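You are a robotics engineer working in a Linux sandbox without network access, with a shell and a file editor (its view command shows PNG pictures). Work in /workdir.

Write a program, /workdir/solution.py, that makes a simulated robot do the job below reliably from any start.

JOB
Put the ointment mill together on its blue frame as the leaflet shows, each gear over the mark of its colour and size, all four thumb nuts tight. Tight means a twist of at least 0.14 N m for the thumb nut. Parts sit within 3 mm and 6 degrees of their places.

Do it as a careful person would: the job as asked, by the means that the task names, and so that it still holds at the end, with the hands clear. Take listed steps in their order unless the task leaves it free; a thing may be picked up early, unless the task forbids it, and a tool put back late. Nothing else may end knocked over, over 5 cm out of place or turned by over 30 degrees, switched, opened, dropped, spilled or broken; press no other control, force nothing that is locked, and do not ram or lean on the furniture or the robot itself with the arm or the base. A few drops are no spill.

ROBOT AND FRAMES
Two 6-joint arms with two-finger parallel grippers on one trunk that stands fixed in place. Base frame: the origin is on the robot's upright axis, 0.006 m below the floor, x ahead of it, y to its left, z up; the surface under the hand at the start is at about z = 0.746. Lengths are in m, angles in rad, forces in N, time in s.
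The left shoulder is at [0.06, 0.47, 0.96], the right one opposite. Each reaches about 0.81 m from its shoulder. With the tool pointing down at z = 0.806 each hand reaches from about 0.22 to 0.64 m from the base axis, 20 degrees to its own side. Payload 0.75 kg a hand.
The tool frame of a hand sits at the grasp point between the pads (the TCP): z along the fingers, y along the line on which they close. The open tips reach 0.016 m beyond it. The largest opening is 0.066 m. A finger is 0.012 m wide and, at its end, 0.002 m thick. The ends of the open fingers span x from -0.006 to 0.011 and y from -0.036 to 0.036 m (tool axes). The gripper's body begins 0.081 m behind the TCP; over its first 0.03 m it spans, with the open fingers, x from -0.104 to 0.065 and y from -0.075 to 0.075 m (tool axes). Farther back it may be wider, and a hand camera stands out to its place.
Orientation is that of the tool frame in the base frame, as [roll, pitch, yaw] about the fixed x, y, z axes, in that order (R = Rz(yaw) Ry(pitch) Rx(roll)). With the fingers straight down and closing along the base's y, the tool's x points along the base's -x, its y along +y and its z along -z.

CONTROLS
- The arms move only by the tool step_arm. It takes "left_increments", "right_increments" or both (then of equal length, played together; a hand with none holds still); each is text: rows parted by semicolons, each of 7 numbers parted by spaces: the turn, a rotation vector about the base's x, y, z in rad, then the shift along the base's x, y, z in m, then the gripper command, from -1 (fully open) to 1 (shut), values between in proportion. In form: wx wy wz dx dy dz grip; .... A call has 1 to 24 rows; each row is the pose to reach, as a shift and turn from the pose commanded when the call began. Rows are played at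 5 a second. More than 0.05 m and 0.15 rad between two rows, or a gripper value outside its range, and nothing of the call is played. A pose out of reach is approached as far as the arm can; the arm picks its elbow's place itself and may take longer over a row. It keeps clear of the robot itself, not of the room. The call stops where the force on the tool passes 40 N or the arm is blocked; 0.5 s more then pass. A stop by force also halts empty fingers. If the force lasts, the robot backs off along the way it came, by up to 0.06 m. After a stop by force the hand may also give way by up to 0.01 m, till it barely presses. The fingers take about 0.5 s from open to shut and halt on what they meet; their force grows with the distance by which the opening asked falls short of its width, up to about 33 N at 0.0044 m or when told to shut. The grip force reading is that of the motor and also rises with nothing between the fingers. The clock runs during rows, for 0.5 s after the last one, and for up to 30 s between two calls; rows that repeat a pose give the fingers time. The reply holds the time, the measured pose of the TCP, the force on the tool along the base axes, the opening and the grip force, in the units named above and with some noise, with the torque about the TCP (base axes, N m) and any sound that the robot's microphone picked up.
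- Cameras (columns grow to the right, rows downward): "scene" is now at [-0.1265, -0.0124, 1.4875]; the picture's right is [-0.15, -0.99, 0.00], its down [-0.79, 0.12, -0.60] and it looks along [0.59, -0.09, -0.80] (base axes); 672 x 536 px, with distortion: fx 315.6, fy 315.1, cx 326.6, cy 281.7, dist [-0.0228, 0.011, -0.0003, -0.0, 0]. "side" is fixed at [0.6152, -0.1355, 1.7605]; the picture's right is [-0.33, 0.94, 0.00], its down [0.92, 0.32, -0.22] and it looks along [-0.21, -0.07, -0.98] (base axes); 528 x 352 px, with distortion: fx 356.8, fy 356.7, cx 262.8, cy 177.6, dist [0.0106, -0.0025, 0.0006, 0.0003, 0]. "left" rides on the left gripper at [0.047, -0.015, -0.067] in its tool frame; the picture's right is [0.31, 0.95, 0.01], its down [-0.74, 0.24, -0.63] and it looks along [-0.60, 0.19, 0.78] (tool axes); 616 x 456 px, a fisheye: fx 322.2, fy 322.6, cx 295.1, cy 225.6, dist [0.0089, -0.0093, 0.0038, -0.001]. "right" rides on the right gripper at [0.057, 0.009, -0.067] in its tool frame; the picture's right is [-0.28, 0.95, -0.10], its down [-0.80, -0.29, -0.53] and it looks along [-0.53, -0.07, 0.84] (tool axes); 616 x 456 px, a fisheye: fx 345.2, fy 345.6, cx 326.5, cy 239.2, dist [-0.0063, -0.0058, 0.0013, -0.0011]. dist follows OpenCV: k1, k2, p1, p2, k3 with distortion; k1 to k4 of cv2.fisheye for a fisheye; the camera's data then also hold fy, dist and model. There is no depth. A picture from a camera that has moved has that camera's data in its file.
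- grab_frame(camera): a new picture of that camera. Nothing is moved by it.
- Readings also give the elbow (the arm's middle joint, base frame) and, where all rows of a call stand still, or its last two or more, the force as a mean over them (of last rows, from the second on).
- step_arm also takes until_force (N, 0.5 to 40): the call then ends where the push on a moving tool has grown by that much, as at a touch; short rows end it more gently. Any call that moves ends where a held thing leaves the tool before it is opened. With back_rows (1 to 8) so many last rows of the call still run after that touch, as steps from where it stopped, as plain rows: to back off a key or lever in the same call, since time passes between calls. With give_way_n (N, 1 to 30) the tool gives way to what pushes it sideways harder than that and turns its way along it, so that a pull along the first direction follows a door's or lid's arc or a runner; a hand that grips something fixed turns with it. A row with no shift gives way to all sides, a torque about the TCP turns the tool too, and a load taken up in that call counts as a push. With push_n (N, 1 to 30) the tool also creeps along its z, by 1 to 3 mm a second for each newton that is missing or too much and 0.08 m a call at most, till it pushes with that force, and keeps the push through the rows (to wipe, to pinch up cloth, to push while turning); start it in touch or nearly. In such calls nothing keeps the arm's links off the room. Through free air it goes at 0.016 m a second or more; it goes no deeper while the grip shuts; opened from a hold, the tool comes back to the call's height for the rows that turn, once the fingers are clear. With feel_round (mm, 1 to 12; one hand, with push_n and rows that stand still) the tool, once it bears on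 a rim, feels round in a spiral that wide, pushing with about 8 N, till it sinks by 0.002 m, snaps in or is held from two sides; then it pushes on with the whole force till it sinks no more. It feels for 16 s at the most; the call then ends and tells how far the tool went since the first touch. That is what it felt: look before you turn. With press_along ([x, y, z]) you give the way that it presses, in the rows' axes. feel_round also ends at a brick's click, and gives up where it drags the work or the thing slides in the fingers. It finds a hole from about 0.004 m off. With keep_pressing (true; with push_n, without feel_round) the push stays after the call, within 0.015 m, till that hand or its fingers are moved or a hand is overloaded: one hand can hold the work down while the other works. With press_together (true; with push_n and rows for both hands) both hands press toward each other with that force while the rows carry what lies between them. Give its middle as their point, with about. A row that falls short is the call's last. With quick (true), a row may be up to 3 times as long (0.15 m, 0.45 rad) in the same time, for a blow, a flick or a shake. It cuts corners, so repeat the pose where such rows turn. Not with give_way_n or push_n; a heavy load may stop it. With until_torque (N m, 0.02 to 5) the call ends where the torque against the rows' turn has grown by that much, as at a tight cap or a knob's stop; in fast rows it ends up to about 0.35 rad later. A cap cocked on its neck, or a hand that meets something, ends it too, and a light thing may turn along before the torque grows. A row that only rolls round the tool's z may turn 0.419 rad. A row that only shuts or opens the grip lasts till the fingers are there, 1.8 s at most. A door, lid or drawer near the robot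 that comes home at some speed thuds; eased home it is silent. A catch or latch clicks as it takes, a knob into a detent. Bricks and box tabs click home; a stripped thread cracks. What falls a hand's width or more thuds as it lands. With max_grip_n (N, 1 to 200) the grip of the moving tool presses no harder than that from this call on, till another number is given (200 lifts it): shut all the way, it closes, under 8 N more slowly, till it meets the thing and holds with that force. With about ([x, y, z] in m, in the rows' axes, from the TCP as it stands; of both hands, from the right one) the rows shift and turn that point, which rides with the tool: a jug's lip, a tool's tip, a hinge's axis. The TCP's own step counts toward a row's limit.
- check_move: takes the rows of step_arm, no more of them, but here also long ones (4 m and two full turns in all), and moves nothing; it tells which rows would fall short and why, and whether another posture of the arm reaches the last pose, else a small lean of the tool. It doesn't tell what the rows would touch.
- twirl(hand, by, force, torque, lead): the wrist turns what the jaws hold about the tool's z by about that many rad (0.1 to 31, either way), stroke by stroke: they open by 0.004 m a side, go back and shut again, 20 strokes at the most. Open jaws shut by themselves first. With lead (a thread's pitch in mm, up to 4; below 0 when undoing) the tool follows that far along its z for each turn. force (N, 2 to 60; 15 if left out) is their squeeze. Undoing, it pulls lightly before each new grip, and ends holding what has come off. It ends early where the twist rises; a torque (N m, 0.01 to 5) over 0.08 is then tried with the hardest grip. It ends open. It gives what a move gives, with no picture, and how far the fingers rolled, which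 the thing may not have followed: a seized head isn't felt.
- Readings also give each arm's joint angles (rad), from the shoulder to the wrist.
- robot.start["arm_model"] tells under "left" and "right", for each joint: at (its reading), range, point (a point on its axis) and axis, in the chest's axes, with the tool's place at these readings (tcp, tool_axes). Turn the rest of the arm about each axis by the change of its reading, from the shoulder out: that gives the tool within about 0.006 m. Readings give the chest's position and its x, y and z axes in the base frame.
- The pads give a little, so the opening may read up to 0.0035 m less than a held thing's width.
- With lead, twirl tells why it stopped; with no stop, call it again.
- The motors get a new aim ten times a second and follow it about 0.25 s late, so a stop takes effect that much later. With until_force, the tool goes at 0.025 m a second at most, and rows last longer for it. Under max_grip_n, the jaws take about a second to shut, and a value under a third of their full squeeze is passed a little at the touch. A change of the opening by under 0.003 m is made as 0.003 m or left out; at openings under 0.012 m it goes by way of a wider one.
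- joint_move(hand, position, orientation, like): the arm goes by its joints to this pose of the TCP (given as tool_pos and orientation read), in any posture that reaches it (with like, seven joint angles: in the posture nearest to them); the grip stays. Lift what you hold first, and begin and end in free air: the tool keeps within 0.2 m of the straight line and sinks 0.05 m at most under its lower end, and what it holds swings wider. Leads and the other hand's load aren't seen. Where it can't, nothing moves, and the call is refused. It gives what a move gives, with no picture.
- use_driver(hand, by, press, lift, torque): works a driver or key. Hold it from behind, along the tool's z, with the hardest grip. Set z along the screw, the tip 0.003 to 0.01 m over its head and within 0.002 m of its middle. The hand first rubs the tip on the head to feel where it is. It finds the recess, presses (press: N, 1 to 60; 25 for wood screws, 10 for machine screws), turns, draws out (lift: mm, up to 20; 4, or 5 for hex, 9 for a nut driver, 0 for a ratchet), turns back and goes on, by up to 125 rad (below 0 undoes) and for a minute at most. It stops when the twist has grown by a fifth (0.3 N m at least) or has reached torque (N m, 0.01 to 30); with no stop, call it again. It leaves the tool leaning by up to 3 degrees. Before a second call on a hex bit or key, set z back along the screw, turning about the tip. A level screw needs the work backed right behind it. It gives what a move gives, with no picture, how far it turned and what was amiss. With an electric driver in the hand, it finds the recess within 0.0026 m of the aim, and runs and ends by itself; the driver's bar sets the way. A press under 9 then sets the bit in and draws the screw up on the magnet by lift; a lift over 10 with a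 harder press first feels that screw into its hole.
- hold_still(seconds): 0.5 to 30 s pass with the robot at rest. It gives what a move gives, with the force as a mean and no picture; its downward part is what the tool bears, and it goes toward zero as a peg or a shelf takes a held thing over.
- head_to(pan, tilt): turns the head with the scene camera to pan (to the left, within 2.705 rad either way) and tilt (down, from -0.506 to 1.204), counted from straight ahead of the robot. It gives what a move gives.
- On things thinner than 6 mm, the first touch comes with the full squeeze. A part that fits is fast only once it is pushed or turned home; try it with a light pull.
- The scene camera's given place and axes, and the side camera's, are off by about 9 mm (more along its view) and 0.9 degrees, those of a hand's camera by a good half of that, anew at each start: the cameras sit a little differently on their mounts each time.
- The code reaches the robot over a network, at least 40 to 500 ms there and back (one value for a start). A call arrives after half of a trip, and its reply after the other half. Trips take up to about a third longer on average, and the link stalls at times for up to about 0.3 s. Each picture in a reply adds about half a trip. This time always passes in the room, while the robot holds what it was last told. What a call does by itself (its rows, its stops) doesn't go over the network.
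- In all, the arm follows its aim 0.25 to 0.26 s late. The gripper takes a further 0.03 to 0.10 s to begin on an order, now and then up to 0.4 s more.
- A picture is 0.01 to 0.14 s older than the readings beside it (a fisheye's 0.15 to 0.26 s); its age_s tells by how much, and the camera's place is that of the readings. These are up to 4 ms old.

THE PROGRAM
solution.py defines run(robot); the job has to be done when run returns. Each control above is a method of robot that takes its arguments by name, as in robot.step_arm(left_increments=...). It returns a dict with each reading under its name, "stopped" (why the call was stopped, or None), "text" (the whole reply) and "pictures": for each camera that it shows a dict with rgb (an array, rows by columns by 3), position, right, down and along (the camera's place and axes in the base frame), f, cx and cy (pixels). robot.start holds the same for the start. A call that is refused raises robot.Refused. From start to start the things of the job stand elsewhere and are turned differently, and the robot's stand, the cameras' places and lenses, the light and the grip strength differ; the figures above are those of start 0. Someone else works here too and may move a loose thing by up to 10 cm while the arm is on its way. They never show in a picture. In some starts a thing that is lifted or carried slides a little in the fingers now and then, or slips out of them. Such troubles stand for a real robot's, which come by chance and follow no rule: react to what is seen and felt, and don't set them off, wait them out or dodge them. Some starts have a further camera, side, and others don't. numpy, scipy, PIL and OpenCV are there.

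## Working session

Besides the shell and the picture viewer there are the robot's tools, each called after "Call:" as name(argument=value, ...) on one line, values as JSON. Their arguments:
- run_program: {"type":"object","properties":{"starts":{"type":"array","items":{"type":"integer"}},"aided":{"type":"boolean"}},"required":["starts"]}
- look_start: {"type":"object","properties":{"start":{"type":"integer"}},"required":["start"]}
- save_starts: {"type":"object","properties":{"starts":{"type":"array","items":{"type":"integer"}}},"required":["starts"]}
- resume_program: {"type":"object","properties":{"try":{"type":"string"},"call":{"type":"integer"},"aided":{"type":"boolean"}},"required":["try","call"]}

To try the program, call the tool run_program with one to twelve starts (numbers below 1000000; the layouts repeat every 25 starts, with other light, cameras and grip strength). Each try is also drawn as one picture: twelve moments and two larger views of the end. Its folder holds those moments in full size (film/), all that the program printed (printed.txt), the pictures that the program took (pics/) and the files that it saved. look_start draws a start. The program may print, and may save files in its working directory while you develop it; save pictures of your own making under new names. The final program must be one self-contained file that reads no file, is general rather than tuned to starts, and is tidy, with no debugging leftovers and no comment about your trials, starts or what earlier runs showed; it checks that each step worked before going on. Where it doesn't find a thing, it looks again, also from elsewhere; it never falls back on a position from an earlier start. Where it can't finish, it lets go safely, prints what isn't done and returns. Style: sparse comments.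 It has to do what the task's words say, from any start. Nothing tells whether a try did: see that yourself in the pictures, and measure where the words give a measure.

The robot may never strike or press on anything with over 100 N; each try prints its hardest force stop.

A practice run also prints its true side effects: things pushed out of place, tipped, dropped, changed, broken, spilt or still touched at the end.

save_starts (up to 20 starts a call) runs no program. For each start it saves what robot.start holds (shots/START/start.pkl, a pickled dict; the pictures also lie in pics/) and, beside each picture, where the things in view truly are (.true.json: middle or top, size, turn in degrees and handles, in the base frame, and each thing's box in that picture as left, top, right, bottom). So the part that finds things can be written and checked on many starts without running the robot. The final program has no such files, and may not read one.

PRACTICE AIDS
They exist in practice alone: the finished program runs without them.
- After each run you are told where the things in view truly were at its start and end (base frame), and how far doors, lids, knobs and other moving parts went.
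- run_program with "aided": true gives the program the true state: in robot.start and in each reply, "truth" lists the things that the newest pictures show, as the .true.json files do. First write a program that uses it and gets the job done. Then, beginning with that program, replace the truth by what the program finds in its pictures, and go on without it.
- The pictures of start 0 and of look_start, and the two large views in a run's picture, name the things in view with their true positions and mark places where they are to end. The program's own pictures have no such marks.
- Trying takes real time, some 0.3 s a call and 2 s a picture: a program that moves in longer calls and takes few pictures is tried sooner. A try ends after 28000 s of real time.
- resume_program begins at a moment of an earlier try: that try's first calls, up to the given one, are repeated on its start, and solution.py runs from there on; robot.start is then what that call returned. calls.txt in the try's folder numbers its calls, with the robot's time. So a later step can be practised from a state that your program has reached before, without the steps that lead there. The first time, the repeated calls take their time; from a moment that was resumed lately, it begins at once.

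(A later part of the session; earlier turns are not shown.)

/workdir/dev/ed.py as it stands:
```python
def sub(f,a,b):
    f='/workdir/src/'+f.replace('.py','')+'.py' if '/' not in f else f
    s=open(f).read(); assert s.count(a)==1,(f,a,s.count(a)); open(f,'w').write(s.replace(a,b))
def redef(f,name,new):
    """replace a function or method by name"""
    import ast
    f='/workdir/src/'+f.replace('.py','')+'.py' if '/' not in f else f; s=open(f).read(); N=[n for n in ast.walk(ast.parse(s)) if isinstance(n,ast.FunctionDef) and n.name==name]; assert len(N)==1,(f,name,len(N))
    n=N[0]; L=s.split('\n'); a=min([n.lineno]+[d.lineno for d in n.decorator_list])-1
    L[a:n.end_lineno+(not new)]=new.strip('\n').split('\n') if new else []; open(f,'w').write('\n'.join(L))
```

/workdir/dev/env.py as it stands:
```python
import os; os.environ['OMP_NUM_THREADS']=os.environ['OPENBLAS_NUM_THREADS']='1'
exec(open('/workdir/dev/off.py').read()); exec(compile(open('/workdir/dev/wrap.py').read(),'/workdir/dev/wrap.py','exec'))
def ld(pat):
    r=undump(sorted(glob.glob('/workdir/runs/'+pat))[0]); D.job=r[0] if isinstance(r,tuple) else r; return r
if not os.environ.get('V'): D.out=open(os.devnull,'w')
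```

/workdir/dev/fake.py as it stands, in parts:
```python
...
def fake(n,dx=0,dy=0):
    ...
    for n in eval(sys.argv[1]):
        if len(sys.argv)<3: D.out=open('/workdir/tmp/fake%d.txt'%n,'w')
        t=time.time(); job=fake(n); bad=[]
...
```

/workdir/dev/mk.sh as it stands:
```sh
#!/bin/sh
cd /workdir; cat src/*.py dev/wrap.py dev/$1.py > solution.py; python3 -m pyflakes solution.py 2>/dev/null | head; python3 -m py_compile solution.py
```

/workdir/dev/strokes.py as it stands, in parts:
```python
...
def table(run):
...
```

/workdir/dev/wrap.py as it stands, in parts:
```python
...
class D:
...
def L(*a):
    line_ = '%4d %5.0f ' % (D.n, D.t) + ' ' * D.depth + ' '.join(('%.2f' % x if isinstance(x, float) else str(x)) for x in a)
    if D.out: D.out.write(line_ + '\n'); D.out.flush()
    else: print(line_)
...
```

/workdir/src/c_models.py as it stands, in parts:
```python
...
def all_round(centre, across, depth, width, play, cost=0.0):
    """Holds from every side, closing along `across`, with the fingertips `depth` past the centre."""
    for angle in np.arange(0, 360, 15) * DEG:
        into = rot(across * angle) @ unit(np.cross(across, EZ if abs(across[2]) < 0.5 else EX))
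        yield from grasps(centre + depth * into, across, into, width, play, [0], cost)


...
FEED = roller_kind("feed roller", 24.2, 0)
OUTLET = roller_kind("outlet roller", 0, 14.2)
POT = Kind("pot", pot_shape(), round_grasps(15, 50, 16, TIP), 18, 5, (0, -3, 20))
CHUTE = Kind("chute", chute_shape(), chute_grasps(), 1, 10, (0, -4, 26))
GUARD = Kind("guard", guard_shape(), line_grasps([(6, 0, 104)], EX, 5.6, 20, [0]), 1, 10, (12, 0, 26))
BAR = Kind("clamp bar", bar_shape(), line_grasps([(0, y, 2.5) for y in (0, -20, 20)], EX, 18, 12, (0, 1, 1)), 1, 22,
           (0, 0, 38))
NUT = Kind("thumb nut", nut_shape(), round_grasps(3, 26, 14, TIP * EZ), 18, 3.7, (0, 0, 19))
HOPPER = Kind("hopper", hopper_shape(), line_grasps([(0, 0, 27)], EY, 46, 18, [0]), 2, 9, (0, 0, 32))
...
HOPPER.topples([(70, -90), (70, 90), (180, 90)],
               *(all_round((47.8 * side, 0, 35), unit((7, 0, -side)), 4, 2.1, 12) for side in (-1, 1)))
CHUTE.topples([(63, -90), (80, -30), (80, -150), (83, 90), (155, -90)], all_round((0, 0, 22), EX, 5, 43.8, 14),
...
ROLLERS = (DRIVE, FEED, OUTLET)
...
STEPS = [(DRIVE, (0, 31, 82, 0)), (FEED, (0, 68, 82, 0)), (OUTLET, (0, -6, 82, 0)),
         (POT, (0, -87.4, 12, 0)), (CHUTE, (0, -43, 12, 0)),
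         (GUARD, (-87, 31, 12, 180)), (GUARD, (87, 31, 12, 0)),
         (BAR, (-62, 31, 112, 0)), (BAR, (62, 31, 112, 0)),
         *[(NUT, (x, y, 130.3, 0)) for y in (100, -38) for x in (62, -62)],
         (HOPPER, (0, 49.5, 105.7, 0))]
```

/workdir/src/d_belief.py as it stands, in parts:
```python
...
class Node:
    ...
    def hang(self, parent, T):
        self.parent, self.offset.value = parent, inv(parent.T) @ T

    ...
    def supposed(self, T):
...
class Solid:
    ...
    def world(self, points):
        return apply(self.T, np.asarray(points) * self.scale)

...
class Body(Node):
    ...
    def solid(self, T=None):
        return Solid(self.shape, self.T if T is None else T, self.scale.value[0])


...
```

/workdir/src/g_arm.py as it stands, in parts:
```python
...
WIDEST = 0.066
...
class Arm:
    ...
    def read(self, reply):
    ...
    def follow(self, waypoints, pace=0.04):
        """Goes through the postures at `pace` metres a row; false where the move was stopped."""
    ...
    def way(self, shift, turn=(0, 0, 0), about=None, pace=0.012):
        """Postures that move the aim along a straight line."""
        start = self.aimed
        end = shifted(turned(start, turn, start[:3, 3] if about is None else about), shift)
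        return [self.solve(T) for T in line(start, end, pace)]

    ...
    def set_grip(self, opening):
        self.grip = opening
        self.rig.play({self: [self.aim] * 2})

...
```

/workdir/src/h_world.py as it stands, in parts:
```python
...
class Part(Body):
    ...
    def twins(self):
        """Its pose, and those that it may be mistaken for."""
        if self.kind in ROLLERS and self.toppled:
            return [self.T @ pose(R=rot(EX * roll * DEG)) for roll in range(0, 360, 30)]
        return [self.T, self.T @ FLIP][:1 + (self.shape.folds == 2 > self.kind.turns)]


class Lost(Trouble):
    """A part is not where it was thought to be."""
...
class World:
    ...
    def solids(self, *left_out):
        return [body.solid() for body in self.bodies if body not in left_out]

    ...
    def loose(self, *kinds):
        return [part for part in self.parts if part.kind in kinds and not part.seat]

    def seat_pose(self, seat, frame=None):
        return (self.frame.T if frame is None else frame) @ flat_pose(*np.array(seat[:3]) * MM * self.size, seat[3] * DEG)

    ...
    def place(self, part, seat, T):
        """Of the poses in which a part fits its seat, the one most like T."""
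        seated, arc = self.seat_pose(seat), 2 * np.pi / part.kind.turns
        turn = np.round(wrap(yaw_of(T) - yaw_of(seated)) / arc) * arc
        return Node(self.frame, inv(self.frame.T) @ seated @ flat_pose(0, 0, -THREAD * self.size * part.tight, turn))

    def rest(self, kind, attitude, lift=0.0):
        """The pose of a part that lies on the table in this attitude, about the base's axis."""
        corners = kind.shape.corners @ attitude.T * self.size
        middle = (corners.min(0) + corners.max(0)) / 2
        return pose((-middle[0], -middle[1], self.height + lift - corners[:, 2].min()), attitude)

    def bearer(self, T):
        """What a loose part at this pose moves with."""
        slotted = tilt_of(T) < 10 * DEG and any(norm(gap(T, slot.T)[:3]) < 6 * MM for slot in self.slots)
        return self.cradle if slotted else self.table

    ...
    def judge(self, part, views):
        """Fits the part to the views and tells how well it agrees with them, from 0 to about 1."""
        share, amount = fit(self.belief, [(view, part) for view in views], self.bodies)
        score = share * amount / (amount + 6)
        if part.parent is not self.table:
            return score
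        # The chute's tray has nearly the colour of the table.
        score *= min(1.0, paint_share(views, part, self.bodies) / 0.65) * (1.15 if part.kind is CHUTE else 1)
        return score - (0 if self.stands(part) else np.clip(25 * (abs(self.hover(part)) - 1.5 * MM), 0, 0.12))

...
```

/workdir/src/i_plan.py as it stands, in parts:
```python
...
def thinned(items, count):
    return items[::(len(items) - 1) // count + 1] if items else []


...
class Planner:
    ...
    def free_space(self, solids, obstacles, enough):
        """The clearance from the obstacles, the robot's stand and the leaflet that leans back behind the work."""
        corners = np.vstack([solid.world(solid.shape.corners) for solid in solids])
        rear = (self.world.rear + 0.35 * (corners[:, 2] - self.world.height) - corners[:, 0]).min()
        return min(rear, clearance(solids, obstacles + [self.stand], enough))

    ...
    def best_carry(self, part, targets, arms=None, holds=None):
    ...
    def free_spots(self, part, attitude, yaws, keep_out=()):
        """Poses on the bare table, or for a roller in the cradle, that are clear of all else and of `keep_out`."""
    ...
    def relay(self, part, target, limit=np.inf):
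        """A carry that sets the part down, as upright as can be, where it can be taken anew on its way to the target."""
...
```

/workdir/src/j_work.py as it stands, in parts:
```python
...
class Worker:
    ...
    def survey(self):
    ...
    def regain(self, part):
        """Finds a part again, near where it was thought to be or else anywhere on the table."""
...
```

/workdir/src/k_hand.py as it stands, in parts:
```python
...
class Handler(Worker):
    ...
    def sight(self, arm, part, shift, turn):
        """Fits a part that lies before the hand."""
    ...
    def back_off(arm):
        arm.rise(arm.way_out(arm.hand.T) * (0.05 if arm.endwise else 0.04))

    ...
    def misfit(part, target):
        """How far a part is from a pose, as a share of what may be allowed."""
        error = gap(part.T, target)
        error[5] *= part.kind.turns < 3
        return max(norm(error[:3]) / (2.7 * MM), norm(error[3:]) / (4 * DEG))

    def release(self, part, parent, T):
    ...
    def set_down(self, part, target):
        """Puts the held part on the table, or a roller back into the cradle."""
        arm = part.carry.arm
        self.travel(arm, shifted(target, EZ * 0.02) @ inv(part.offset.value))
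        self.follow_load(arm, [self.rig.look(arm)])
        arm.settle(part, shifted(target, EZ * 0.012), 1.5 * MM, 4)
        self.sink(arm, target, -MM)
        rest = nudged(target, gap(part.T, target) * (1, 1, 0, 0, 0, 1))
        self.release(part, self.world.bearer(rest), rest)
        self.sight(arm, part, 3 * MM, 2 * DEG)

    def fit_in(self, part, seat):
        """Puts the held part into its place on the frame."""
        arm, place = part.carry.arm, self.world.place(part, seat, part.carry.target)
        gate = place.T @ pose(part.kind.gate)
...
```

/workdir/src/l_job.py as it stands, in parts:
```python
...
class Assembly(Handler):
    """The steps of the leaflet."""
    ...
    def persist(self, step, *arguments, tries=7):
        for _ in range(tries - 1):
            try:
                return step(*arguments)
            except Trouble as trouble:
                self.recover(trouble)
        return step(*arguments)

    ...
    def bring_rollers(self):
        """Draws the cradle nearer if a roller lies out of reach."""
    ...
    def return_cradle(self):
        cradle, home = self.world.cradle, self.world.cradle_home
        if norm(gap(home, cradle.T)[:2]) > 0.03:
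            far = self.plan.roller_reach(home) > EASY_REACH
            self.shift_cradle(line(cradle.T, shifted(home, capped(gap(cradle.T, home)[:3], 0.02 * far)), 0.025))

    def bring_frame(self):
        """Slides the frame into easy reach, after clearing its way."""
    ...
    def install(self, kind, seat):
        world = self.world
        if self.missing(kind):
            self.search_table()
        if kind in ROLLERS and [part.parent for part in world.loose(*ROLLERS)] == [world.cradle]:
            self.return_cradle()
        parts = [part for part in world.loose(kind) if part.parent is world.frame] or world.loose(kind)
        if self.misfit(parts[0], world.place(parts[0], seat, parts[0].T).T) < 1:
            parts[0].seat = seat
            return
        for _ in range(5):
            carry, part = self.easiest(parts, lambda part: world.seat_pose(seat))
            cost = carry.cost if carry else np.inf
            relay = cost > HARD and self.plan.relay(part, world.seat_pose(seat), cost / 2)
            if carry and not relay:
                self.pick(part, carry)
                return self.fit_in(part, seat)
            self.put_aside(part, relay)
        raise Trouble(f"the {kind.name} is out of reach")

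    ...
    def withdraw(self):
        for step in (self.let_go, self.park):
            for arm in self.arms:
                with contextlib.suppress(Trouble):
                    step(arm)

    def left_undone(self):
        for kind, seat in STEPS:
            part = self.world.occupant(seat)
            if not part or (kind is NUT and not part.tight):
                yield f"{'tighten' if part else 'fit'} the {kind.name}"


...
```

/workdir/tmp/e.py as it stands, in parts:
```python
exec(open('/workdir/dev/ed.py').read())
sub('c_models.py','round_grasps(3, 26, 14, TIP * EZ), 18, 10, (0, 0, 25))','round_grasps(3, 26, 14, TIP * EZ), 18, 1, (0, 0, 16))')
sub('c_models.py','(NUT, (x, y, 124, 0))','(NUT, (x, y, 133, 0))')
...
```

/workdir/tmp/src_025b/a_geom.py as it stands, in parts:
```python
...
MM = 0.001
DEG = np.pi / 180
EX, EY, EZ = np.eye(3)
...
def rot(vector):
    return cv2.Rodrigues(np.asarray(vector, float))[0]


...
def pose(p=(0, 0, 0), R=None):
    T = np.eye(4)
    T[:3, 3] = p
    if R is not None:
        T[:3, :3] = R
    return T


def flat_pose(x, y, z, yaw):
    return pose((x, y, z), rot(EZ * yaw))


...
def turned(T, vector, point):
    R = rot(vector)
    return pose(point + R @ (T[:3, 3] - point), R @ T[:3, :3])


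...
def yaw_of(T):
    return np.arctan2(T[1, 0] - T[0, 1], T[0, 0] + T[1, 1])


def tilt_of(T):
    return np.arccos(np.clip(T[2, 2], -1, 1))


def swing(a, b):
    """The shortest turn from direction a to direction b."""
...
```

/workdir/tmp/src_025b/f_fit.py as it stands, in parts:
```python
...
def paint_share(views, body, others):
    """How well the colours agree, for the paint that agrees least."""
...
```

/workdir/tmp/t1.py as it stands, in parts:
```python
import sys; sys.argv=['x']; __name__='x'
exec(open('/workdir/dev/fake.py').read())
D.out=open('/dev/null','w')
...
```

```bash
cd /workdir; cat > /tmp/e2.py <<'E'
exec(open('/workdir/dev/ed.py').read())
sub('h_world','''            return [self.T @ pose(R=rot(EX * roll * DEG)) for roll in range(0, 360, 30)]
''','''            rolled = [self.T @ pose(R=rot(EX * roll * DEG)) for roll in range(30, 360, 30)]
            return [self.T] + [T for T in rolled if tilt_of(T) < 135 * DEG]
''')
sub('h_world','''        # The chute's tray has nearly the colour of the table.
        score *= min(1.0, paint_share(views, part, self.bodies) / 0.65) * (1.15 if part.kind is CHUTE else 1)
''','''        score *= min(1.0, paint_share(views, part, self.bodies) / (0.55 if part.toppled else 0.65))
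        # The chute's tray has nearly the colour of the table.
        score *= 1.15 if part.kind is CHUTE else 1
''')
E
python3 /tmp/e2.py; cat > dev/fakefall.py <<'E'
# dry run of the recovery planning: every kind in every attitude
import sys; A=sys.argv; sys.argv=A[:1]; __name__='x'; exec(open('/workdir/dev/fake.py').read())
for n in eval(A[1]):
    job=fake(n); w=job.world; rng=np.random.default_rng(n); job.bring_rollers(); job.bring_frame(); D.out=open('/workdir/tmp/fake%d.txt'%n,'w')
    pa=job.put_aside; log=[]
    def put(part,c):
        log.append('%s%.0f>%.0f'%(c.arm.name[0],c.cost,tilt_of(c.target)/DEG) if c else 'none'); pa(part,c)
    job.put_aside=put; done=set()
    for k,seat in STEPS:
        if k in ROLLERS and len(w.loose(*ROLLERS))==1: job.return_cradle()
        p=w.loose(k)[0]; T0=p.T
        if len(w.loose(k))==1 and (len(A)<3 or k.name in A[2]):
            for att in k.attitudes[1:]:
                if rng.random()>(.4 if k in ROLLERS else 1): continue
                for i in range(2000):
                    T=flat_pose(*T0[:2,3]+rng.normal(0,.03+i*1e-4,2),0,yaw_of(T0)+rng.normal(0,.4) if k.turns<3 else rng.uniform(0,7))@w.rest(k,att,.018*(k in ROLLERS))
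                    if job.plan.free_space([p.solid(T)],w.solids(p,w.cradle),.003)>=.003: break
                p.hang(w.table,T); p.seat=None; log.clear(); t=time.time(); t0=D.t
                try: job.install(k,seat); r='ok c%.1f'%p.carry.cost
                except Trouble as e: r='FAIL '+str(e)
                for a in job.arms: a.load=None
                print(n,k.name,round(tilt_of(T)/DEG),np.rint(T[:2,3]*1e3),'up',round(np.arctan2(T[1,2],T[0,2])/DEG),log,r,'cpu',round(time.time()-t),flush=True)
        p.hang(w.frame,w.seat_pose(seat)); p.seat=seat
E
(timeout 560 python3 dev/fakefall.py "[0]" > tmp/fa.txt 2>&1 & timeout 560 python3 dev/fakefall.py "[3]" > tmp/fb.txt 2>&1; wait); cat tmp/fa.txt tmp/fb.txt | cut -c1-150
```

```text
0 drive roller 25 [603. 120.] up -16 [] ok c5.0 cpu 5
0 feed roller 25 [392. 111.] up 147 ['l0>25', 'l0>25', 'l0>25', 'l0>25', 'l0>25'] FAIL the feed roller is out of reach cpu 72
0 feed roller 25 [450. 107.] up 5 ['l1>25', 'l0>25', 'l0>25', 'l0>25', 'l0>25'] FAIL the feed roller is out of reach cpu 69
0 feed roller 50 [437. 103.] up 1 ['l5>0'] ok c4.8 cpu 22
0 feed roller 85 [458. 133.] up 1 ['l10>0'] ok c4.8 cpu 19
0 feed roller 115 [450. 114.] up -166 ['l9>0'] ok c4.1 cpu 15
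0 feed roller 115 [429. 162.] up 27 ['l2>25', 'l1>25', 'l0>25', 'l0>25', 'l0>25'] FAIL the feed roller is out of reach cpu 63
0 outlet roller 25 [556.  77.] up -151 ['l1>25', 'l3>0'] ok c1.6 cpu 34
0 outlet roller 50 [599.  95.] up 148 ['l4>0'] ok c2.1 cpu 13
0 outlet roller 85 [518. 100.] up -174 ['l10>0', 'l4>0'] ok c2.1 cpu 21
0 outlet roller 115 [540.  70.] up 149 ['l12>0', 'l4>0'] ok c2.1 cpu 19
0 outlet roller 115 [533.  98.] up -10 ['l6>50', 'l4>0'] ok c1.6 cpu 13
0 pot 90 [297. 112.] up 177 ['r1>90', 'r1>0'] ok c0.0 cpu 55
/workdir/dev/wrap.py:63: RuntimeWarning: invalid value encountered in arccos
  if isinstance(x, Carry): return '<%s c%.1f lean%.0f drop%.0f>' % (x.arm.name, x.cost, np.arccos(-x.grasp.R[2, 2]) / DEG, x.drop * 1e3)
0 pot 180 [308.  94.] up -160 ['l5>90', 'r1>0'] ok c0.0 cpu 22
0 chute 63 [ 437. -328.] up -54 ['r2>0'] ok c0.3 cpu 5
0 chute 80 [ 501. -333.] up -170 ['r3>0'] ok c0.3 cpu 4
0 chute 80 [ 415. -293.] up -46 ['r3>0'] ok c0.3 cpu 4
0 chute 83 [ 419. -392.] up 107 ['r2>0'] ok c0.3 cpu 7
0 chute 155 [ 406. -298.] up -145 ['r1>155', 'r3>63', 'r2>0'] ok c0.3 cpu 28
0 guard 90 [ 505. -542.] up 87 ['r1>0'] ok c0.1 cpu 3
0 guard 90 [ 516. -462.] up -58 ['r1>0'] ok c0.0 cpu 3
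0 clamp bar 45 [ 568. -352.] up -73 ['none'] FAIL there is no way to move the clamp bar cpu 5
0 clamp bar 45 [ 546. -440.] up 86 ['none'] FAIL there is no way to move the clamp bar cpu 6
3 drive roller 25 [614. 148.] up -176 [] ok c0.2 cpu 1
3 drive roller 85 [603. 188.] up -175 ['l14>0'] ok c7.6 cpu 5
3 drive roller 85 [649. 175.] up -2 ['l10>50', 'l8>0'] ok c0.3 cpu 4
3 feed roller 50 [515.  48.] up -147 ['l1>25', 'l0>25', 'l0>25', 'l0>25', 'l0>25'] FAIL the feed roller is out of reach cpu 72
3 feed roller 50 [442. 140.] up 26 ['l4>0'] ok c3.3 cpu 28
3 outlet roller 25 [636. 129.] up -145 ['l1>25', 'l1>25', 'l1>25', 'l1>25', 'l1>25'] FAIL the outlet roller is out of reach cpu 44
3 outlet roller 25 [587. 142.] up 23 [] ok c1.8 cpu 2
3 outlet roller 50 [603. 126.] up 133 ['l1>25', 'l9>0'] ok c8.4 cpu 17
3 outlet roller 50 [627.  75.] up 11 ['l3>25'] ok c1.6 cpu 4
3 outlet roller 115 [590. 148.] up -143 ['l15>0'] ok c8.6 cpu 7
3 pot 90 [224. 169.] up -43 ['l1>90', 'l1>0'] ok c0.1 cpu 40
/workdir/dev/wrap.py:63: RuntimeWarning: invalid value encountered in arccos
  if isinstance(x, Carry): return '<%s c%.1f lean%.0f drop%.0f>' % (x.arm.name, x.cost, np.arccos(-x.grasp.R[2, 2]) / DEG, x.drop * 1e3)
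3 pot 180 [268. 215.] up 51 ['l3>90', 'l2>0'] ok c0.1 cpu 20
3 chute 63 [ 282. -156.] up -110 ['r2>0'] ok c0.4 cpu 6
3 chute 80 [ 395. -237.] up 158 ['r3>0'] ok c0.4 cpu 5
3 chute 80 [ 306. -151.] up -100 ['r2>0'] ok c0.3 cpu 6
3 chute 83 [ 301. -256.] up 66 ['r1>83', 'r1>0'] ok c0.3 cpu 26
3 chute 155 [ 275. -215.] up -99 ['r4>63', 'r1>0'] ok c0.4 cpu 9
3 guard 90 [ 627. -533.] up 100 ['r1>0'] ok c0.1 cpu 3
3 guard 90 [ 629. -434.] up -84 ['r4>0'] ok c0.0 cpu 3
3 clamp bar 45 [ 608. -316.] up -22 ['none'] FAIL there is no way to move the clamp bar cpu 4
3 clamp bar 45 [ 641. -391.] up 92 ['none'] FAIL there is no way to move the clamp bar cpu 3
3 clamp bar 90 [ 606. -385.] up -53 ['r1>90', 'r1>90', 'r1>90', 'r1>90', 'r1>90'] FAIL the clamp bar is out of reach cpu 42
3 clamp bar 90 [ 555. -364.] up 82 ['r1>90', 'r1>90', 'r1>90', 'r1>90', 'r1>90'] FAIL the clamp bar is out of reach cpu 50
3 clamp bar 175 [ 616. -264.] up -175 ['none'] FAIL there is no way to move the clamp bar cpu 0
3 thumb nut 45 [448. 161.] up -126 [] ok c0.5 cpu 2
3 thumb nut 90 [405. 105.] up -77 ['l3>45'] ok c0.3 cpu 15
3 thumb nut 180 [459.  94.] up 162 ['l3>90', 'l1>0'] ok c0.0 cpu 19
3 hopper 70 [ 402. -394.] up 178 ['r2>0'] ok c0.0 cpu 4
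3 hopper 70 [ 378. -368.] up -40 ['r1>0'] ok c0.0 cpu 3
3 hopper 180 [ 418. -339.] up -13 ['none'] FAIL there is no way to move the hopper cpu 0
```

```bash
cd /workdir; cat > /tmp/e2.py <<'E'
exec(open('/workdir/dev/ed.py').read())
redef('i_plan','relay','''    def relay(self, part, target, limit):
        """A carry that sets the part down, as upright as can be, where it can be taken anew on its way to the target."""
        takes = [grasp for grasp in part.holds if self.best_carry(part, [part.T], holds=[grasp])]
        stops, options = [], []
        for attitude in part.kind.attitudes:
            if options or not takes or tilt_of(attitude) > tilt_of(part.T) + 20 * DEG:
                break
            goals, enough = stops[:] or [target], len(stops) + 10
            rights_itself = tilt_of(attitude) < 46 * DEG
            for T in thinned(self.free_spots(part, attitude, np.arange(21) * 16 / 21 * np.pi), 70):
                first = self.best_carry(part, [T], holds=takes)
                with part.supposed(T @ pose(R=attitude.T) if rights_itself else T):
                    second = (first or len(stops) < enough) and self.best_carry(part, goals, holds=part.holds)
                if second and second.cost < limit:
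                    stops += [T] * (len(stops) < enough)
                    if first and first.cost < limit:
                        options.append(first._replace(cost=first.cost + second.cost))
        return min(options, key=lambda carry: carry.cost, default=None)
''')
sub('k_hand','''        self.release(part, self.world.bearer(rest), rest)
        self.sight(arm, part, 3 * MM, 2 * DEG)
''','''        self.release(part, self.world.bearer(rest), rest)
        if part.toppled:
            self.regain(part)
        else:
            self.sight(arm, part, 3 * MM, 2 * DEG)
''')
sub('l_job','''        parts = [part for part in world.loose(kind) if part.parent is world.frame] or world.loose(kind)
        if self.misfit(parts[0], world.place(parts[0], seat, parts[0].T).T) < 1:
            parts[0].seat = seat
            return
        for _ in range(5):
''','''        for _ in range(5):
            parts = [part for part in world.loose(kind) if part.parent is world.frame] or world.loose(kind)
            if self.misfit(parts[0], world.place(parts[0], seat, parts[0].T).T) < 1:
                parts[0].seat = seat
                return
''')
E
python3 /tmp/e2.py; sed -i 's/np.arccos(-x.grasp.R\[2, 2\])/np.arccos(np.clip(-x.grasp.R[2, 2], -1, 1))/' dev/wrap.py
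python3 - <<'E'
s=open('/workdir/dev/fakefall.py').read()
s=s.replace("    job.put_aside=put;","""    def regain(p):
        if tilt_of(p.T)<46*DEG and p.kind is not NUT:
            T=turned(p.T,swing(p.T[:3,2],EZ),p.T[:3,3]); p.hang(w.table,T if p.kind in ROLLERS else flat_pose(*T[:2,3],w.height,yaw_of(T)))
    job.regain=regain; job.put_aside=put;""").replace("(.4 if","(.25 if")
open('/workdir/dev/fakefall.py','w').write(s)
E
(timeout 570 python3 dev/fakefall.py "[1,7]" > tmp/fa.txt 2>&1 & timeout 570 python3 dev/fakefall.py "[5,10]" > tmp/fb.txt 2>&1; wait); cat tmp/fa.txt tmp/fb.txt | cut -c1-150
```

```text
1 drive roller 50 [605. 133.] up -179 [] ok c6.4 cpu 8
1 drive roller 115 [582. 110.] up -18 ['none'] FAIL there is no way to move the drive roller cpu 6
1 outlet roller 25 [611. 183.] up 143 [] ok c3.2 cpu 23
1 outlet roller 85 [591.  71.] up 172 ['l9>0'] ok c6.6 cpu 20
1 pot 90 [285. 126.] up -155 ['l1>90', 'l1>0'] ok c0.2 cpu 74
1 pot 180 [285. 140.] up -86 ['l2>90', 'l1>0'] ok c0.2 cpu 50
1 chute 63 [ 414. -285.] up -92 ['r1>0'] ok c0.3 cpu 9
1 chute 80 [ 436. -282.] up -141 ['r3>0'] ok c0.4 cpu 5
1 chute 80 [ 390. -322.] up -15 ['r1>0'] FAIL the right hand can't get to its place cpu 6
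1 chute 83 [ 403. -360.] up 88 ['r1>0'] ok c0.3 cpu 10
1 chute 155 [ 456. -366.] up -75 ['r1>155', 'r2>63', 'r1>0'] ok c0.3 cpu 61
1 guard 90 [ 583. -598.] up 90 ['r1>0'] ok c0.1 cpu 4
1 guard 90 [ 662. -493.] up -141 ['r1>0'] ok c0.1 cpu 4
1 clamp bar 45 [ 598. -352.] up -73 ['r2>45'] ok c1.4 cpu 10
1 clamp bar 45 [ 579. -358.] up 119 ['r2>45'] ok c1.5 cpu 12
1 clamp bar 90 [ 609. -358.] up -66 ['r1>45'] ok c1.4 cpu 9
1 clamp bar 90 [ 622. -392.] up 97 ['r1>45'] ok c1.5 cpu 13
1 clamp bar 175 [ 546. -384.] up -166 ['none'] FAIL there is no way to move the clamp bar cpu 0
1 thumb nut 45 [423. 184.] up -12 [] ok c0.2 cpu 2
1 thumb nut 90 [445. 243.] up -142 ['l1>0'] ok c0.0 cpu 8
1 thumb nut 180 [374. 255.] up 103 ['l4>90', 'l1>45'] ok c0.5 cpu 61
1 hopper 70 [ 306. -287.] up -157 ['none'] FAIL there is no way to move the hopper cpu 0
1 hopper 70 [ 264. -315.] up 14 ['r1>0'] ok c0.0 cpu 4
1 hopper 180 [ 303. -243.] up -32 ['none'] FAIL there is no way to move the hopper cpu 0
7 drive roller 50 [607. 147.] up 10 ['none'] FAIL there is no way to move the drive roller cpu 0
7 outlet roller 25 [584.  96.] up 15 [] ok c1.5 cpu 2
7 outlet roller 50 [593.  59.] up 177 ['l4>0'] ok c1.4 cpu 14
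7 outlet roller 115 [605. 104.] up 170 ['l9>0'] ok c6.2 cpu 22
7 outlet roller 115 [561. 130.] up 29 ['l2>50'] ok c1.5 cpu 16
7 pot 90 [311. 165.] up -156 ['l1>90', 'l1>0'] ok c0.0 cpu 74
5 drive roller 85 [633. 190.] up 159 ['l10>0'] ok c3.1 cpu 6
5 drive roller 85 [639. 207.] up -17 ['l10>85', 'l13>50', 'l10>0'] ok c0.3 cpu 16
5 feed roller 25 [502. 176.] up 173 [] ok c2.1 cpu 4
5 feed roller 50 [478. 207.] up 178 [] ok c2.1 cpu 2
5 feed roller 50 [505. 198.] up 19 ['l4>0'] ok c3.3 cpu 36
5 outlet roller 50 [643. 238.] up -164 ['l2>0'] ok c1.5 cpu 31
5 outlet roller 85 [573. 258.] up 168 ['l6>0', 'l2>0'] ok c1.5 cpu 56
5 pot 90 [269. 156.] up 153 ['l1>90', 'l1>0'] ok c0.1 cpu 62
5 pot 180 [287. 116.] up 38 ['l2>90', 'l1>0'] ok c0.1 cpu 59
5 chute 63 [ 477. -175.] up -96 ['r2>0'] ok c0.4 cpu 7
5 chute 80 [ 496. -211.] up -163 ['r2>0'] ok c0.4 cpu 6
5 chute 80 [ 400. -196.] up -8 ['r3>0'] ok c0.3 cpu 5
5 chute 83 [ 434. -245.] up 94 ['r2>0'] ok c0.3 cpu 6
5 chute 155 [ 420. -178.] up -30 ['r2>63', 'r1>0'] ok c0.3 cpu 13
5 guard 90 [ 555. -388.] up 97 ['r2>0'] ok c0.2 cpu 4
5 guard 90 [ 570. -328.] up -57 ['r3>0'] ok c0.5 cpu 4
5 clamp bar 45 [ 587. -249.] up -81 ['r3>45'] ok c1.6 cpu 6
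5 clamp bar 45 [ 631. -222.] up 135 ['none'] FAIL there is no way to move the clamp bar cpu 0
5 clamp bar 90 [ 615. -235.] up -158 ['none'] FAIL there is no way to move the clamp bar cpu 0
5 clamp bar 90 [ 602. -285.] up 94 ['r1>45'] ok c1.4 cpu 9
5 clamp bar 175 [ 566. -297.] up 141 ['none'] FAIL there is no way to move the clamp bar cpu 0
5 thumb nut 45 [384. 130.] up -68 ['l0>45'] ok c0.3 cpu 26
5 thumb nut 90 [326. 129.] up 7 ['l1>0'] ok c0.0 cpu 10
5 thumb nut 180 [363. 103.] up 0 ['l3>90', 'l1>0'] ok c0.0 cpu 63
5 hopper 70 [ 439. -215.] up -136 ['r1>0'] ok c0.0 cpu 4
5 hopper 70 [ 342. -302.] up 46 ['r1>0'] ok c0.0 cpu 3
5 hopper 180 [ 392. -329.] up -23 ['none'] FAIL there is no way to move the hopper cpu 0
10 drive roller 25 [571. 135.] up 4 ['l1>25'] ok c0.7 cpu 7
10 feed roller 50 [400. 130.] up 174 [] ok c2.2 cpu 3
10 feed roller 50 [421. 113.] up -1 ['l5>0'] ok c4.1 cpu 30
10 outlet roller 50 [474.  97.] up 160 ['l3>0'] ok c2.0 cpu 23
10 outlet roller 50 [566. 100.] up -10 ['l7>0'] ok c1.6 cpu 15
```

```bash
cd /workdir; cat > /tmp/e2.py <<'E'
exec(open('/workdir/dev/ed.py').read())
sub('c_models','''4, 2.1, 12) for side in (-1, 1)))''','''4, 2.1, 12) for side in (-1, 1)),
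               *(all_round((61 * side, 0, 19.9), EZ, 5, 3.3, 12, 1) for side in (-1, 1)))''')
E
python3 /tmp/e2.py; cat > dev/s4.py <<'E'
def scenario(robot):
    """dev only: the whole job, but some parts are let fall after their first lift, to practise the recovery"""
    job = Assembly(robot); w = job.world; rng = np.random.default_rng(D.start)
    todo = [[CHUTE, HOPPER, NUT], [GUARD, POT, BAR], [CHUTE, FEED, HOPPER], [OUTLET, GUARD, NUT]][D.start % 4]
    fit_in = Assembly.fit_in
    def tossing(s, part, seat):
        if part.kind in todo:
            todo.remove(part.kind); arm = part.carry.arm
            arm.follow(arm.way(np.r_[rng.normal(0, .008, 2), rng.uniform(.03, .06)], np.r_[rng.normal(0, .16, 2), 0], pace=0.02), 0.025)
            arm.set_grip(min(WIDEST, arm.width + 0.008)); job.back_off(arm); arm.set_grip(0); L('TOSSED', part.name)
            raise Lost(part)
        return fit_in(s, part, seat)
    Assembly.fit_in = tossing
    job.survey(); job.persist(job.bring_rollers); job.persist(job.bring_frame)
    for kind, seat in STEPS:
        try: job.persist(job.complete, kind, seat)
        except Trouble as e:
            L('GAVE UP', e); print('gave up', e); job.withdraw()
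    job.withdraw(); print(list(job.left_undone()))
E
(timeout 570 python3 dev/fake.py "[20,23,18]" > tmp/fa.txt 2>&1 & timeout 570 python3 dev/fake.py "[2,11,15]" > tmp/fb.txt 2>&1; wait); cat tmp/fa.txt tmp/fb.txt | cut -c1-200; grep -c relay tmp/fake{20,23,18,2,11,15}.txt; dev/mk.sh s4
```

```text
20 [6, 6] [305. -40. 740.]@-90 ['hopper', 'pot'] [304.9 -39.6 740. ]@-90 [-31.3  40. ] [] sim 832 cpu 63
23 [6, 6] [320.  -0. 732.]@-84 ['pot'] [320.4   0.4 732. ]@-83 [0. 0.] [] sim 798 cpu 61
18 [6, 6] [305. -90. 738.]@-90 ['chute'] [305.9 -89.6 738. ]@-90 [-10.1  40.3] [] sim 849 cpu 60
2 [6, 6] [305. -30. 733.]@-90 ['chute'] [304.3 -30.3 733. ]@-90 [-63.5  41.5] [] sim 926 cpu 62
11 [6, 6] [ 305. -100.  730.]@-90 [] [ 304.3 -102.   730. ]@-92 [-49.5  38.6] [] sim 846 cpu 96
15 [6, 6] [305. -90. 740.]@-90 ['chute'] [305.  -91.8 740. ]@-91 [0. 0.] [] sim 783 cpu 51
tmp/fake20.txt:2
tmp/fake23.txt:2
tmp/fake18.txt:2
tmp/fake2.txt:3
tmp/fake11.txt:4
tmp/fake15.txt:2
```

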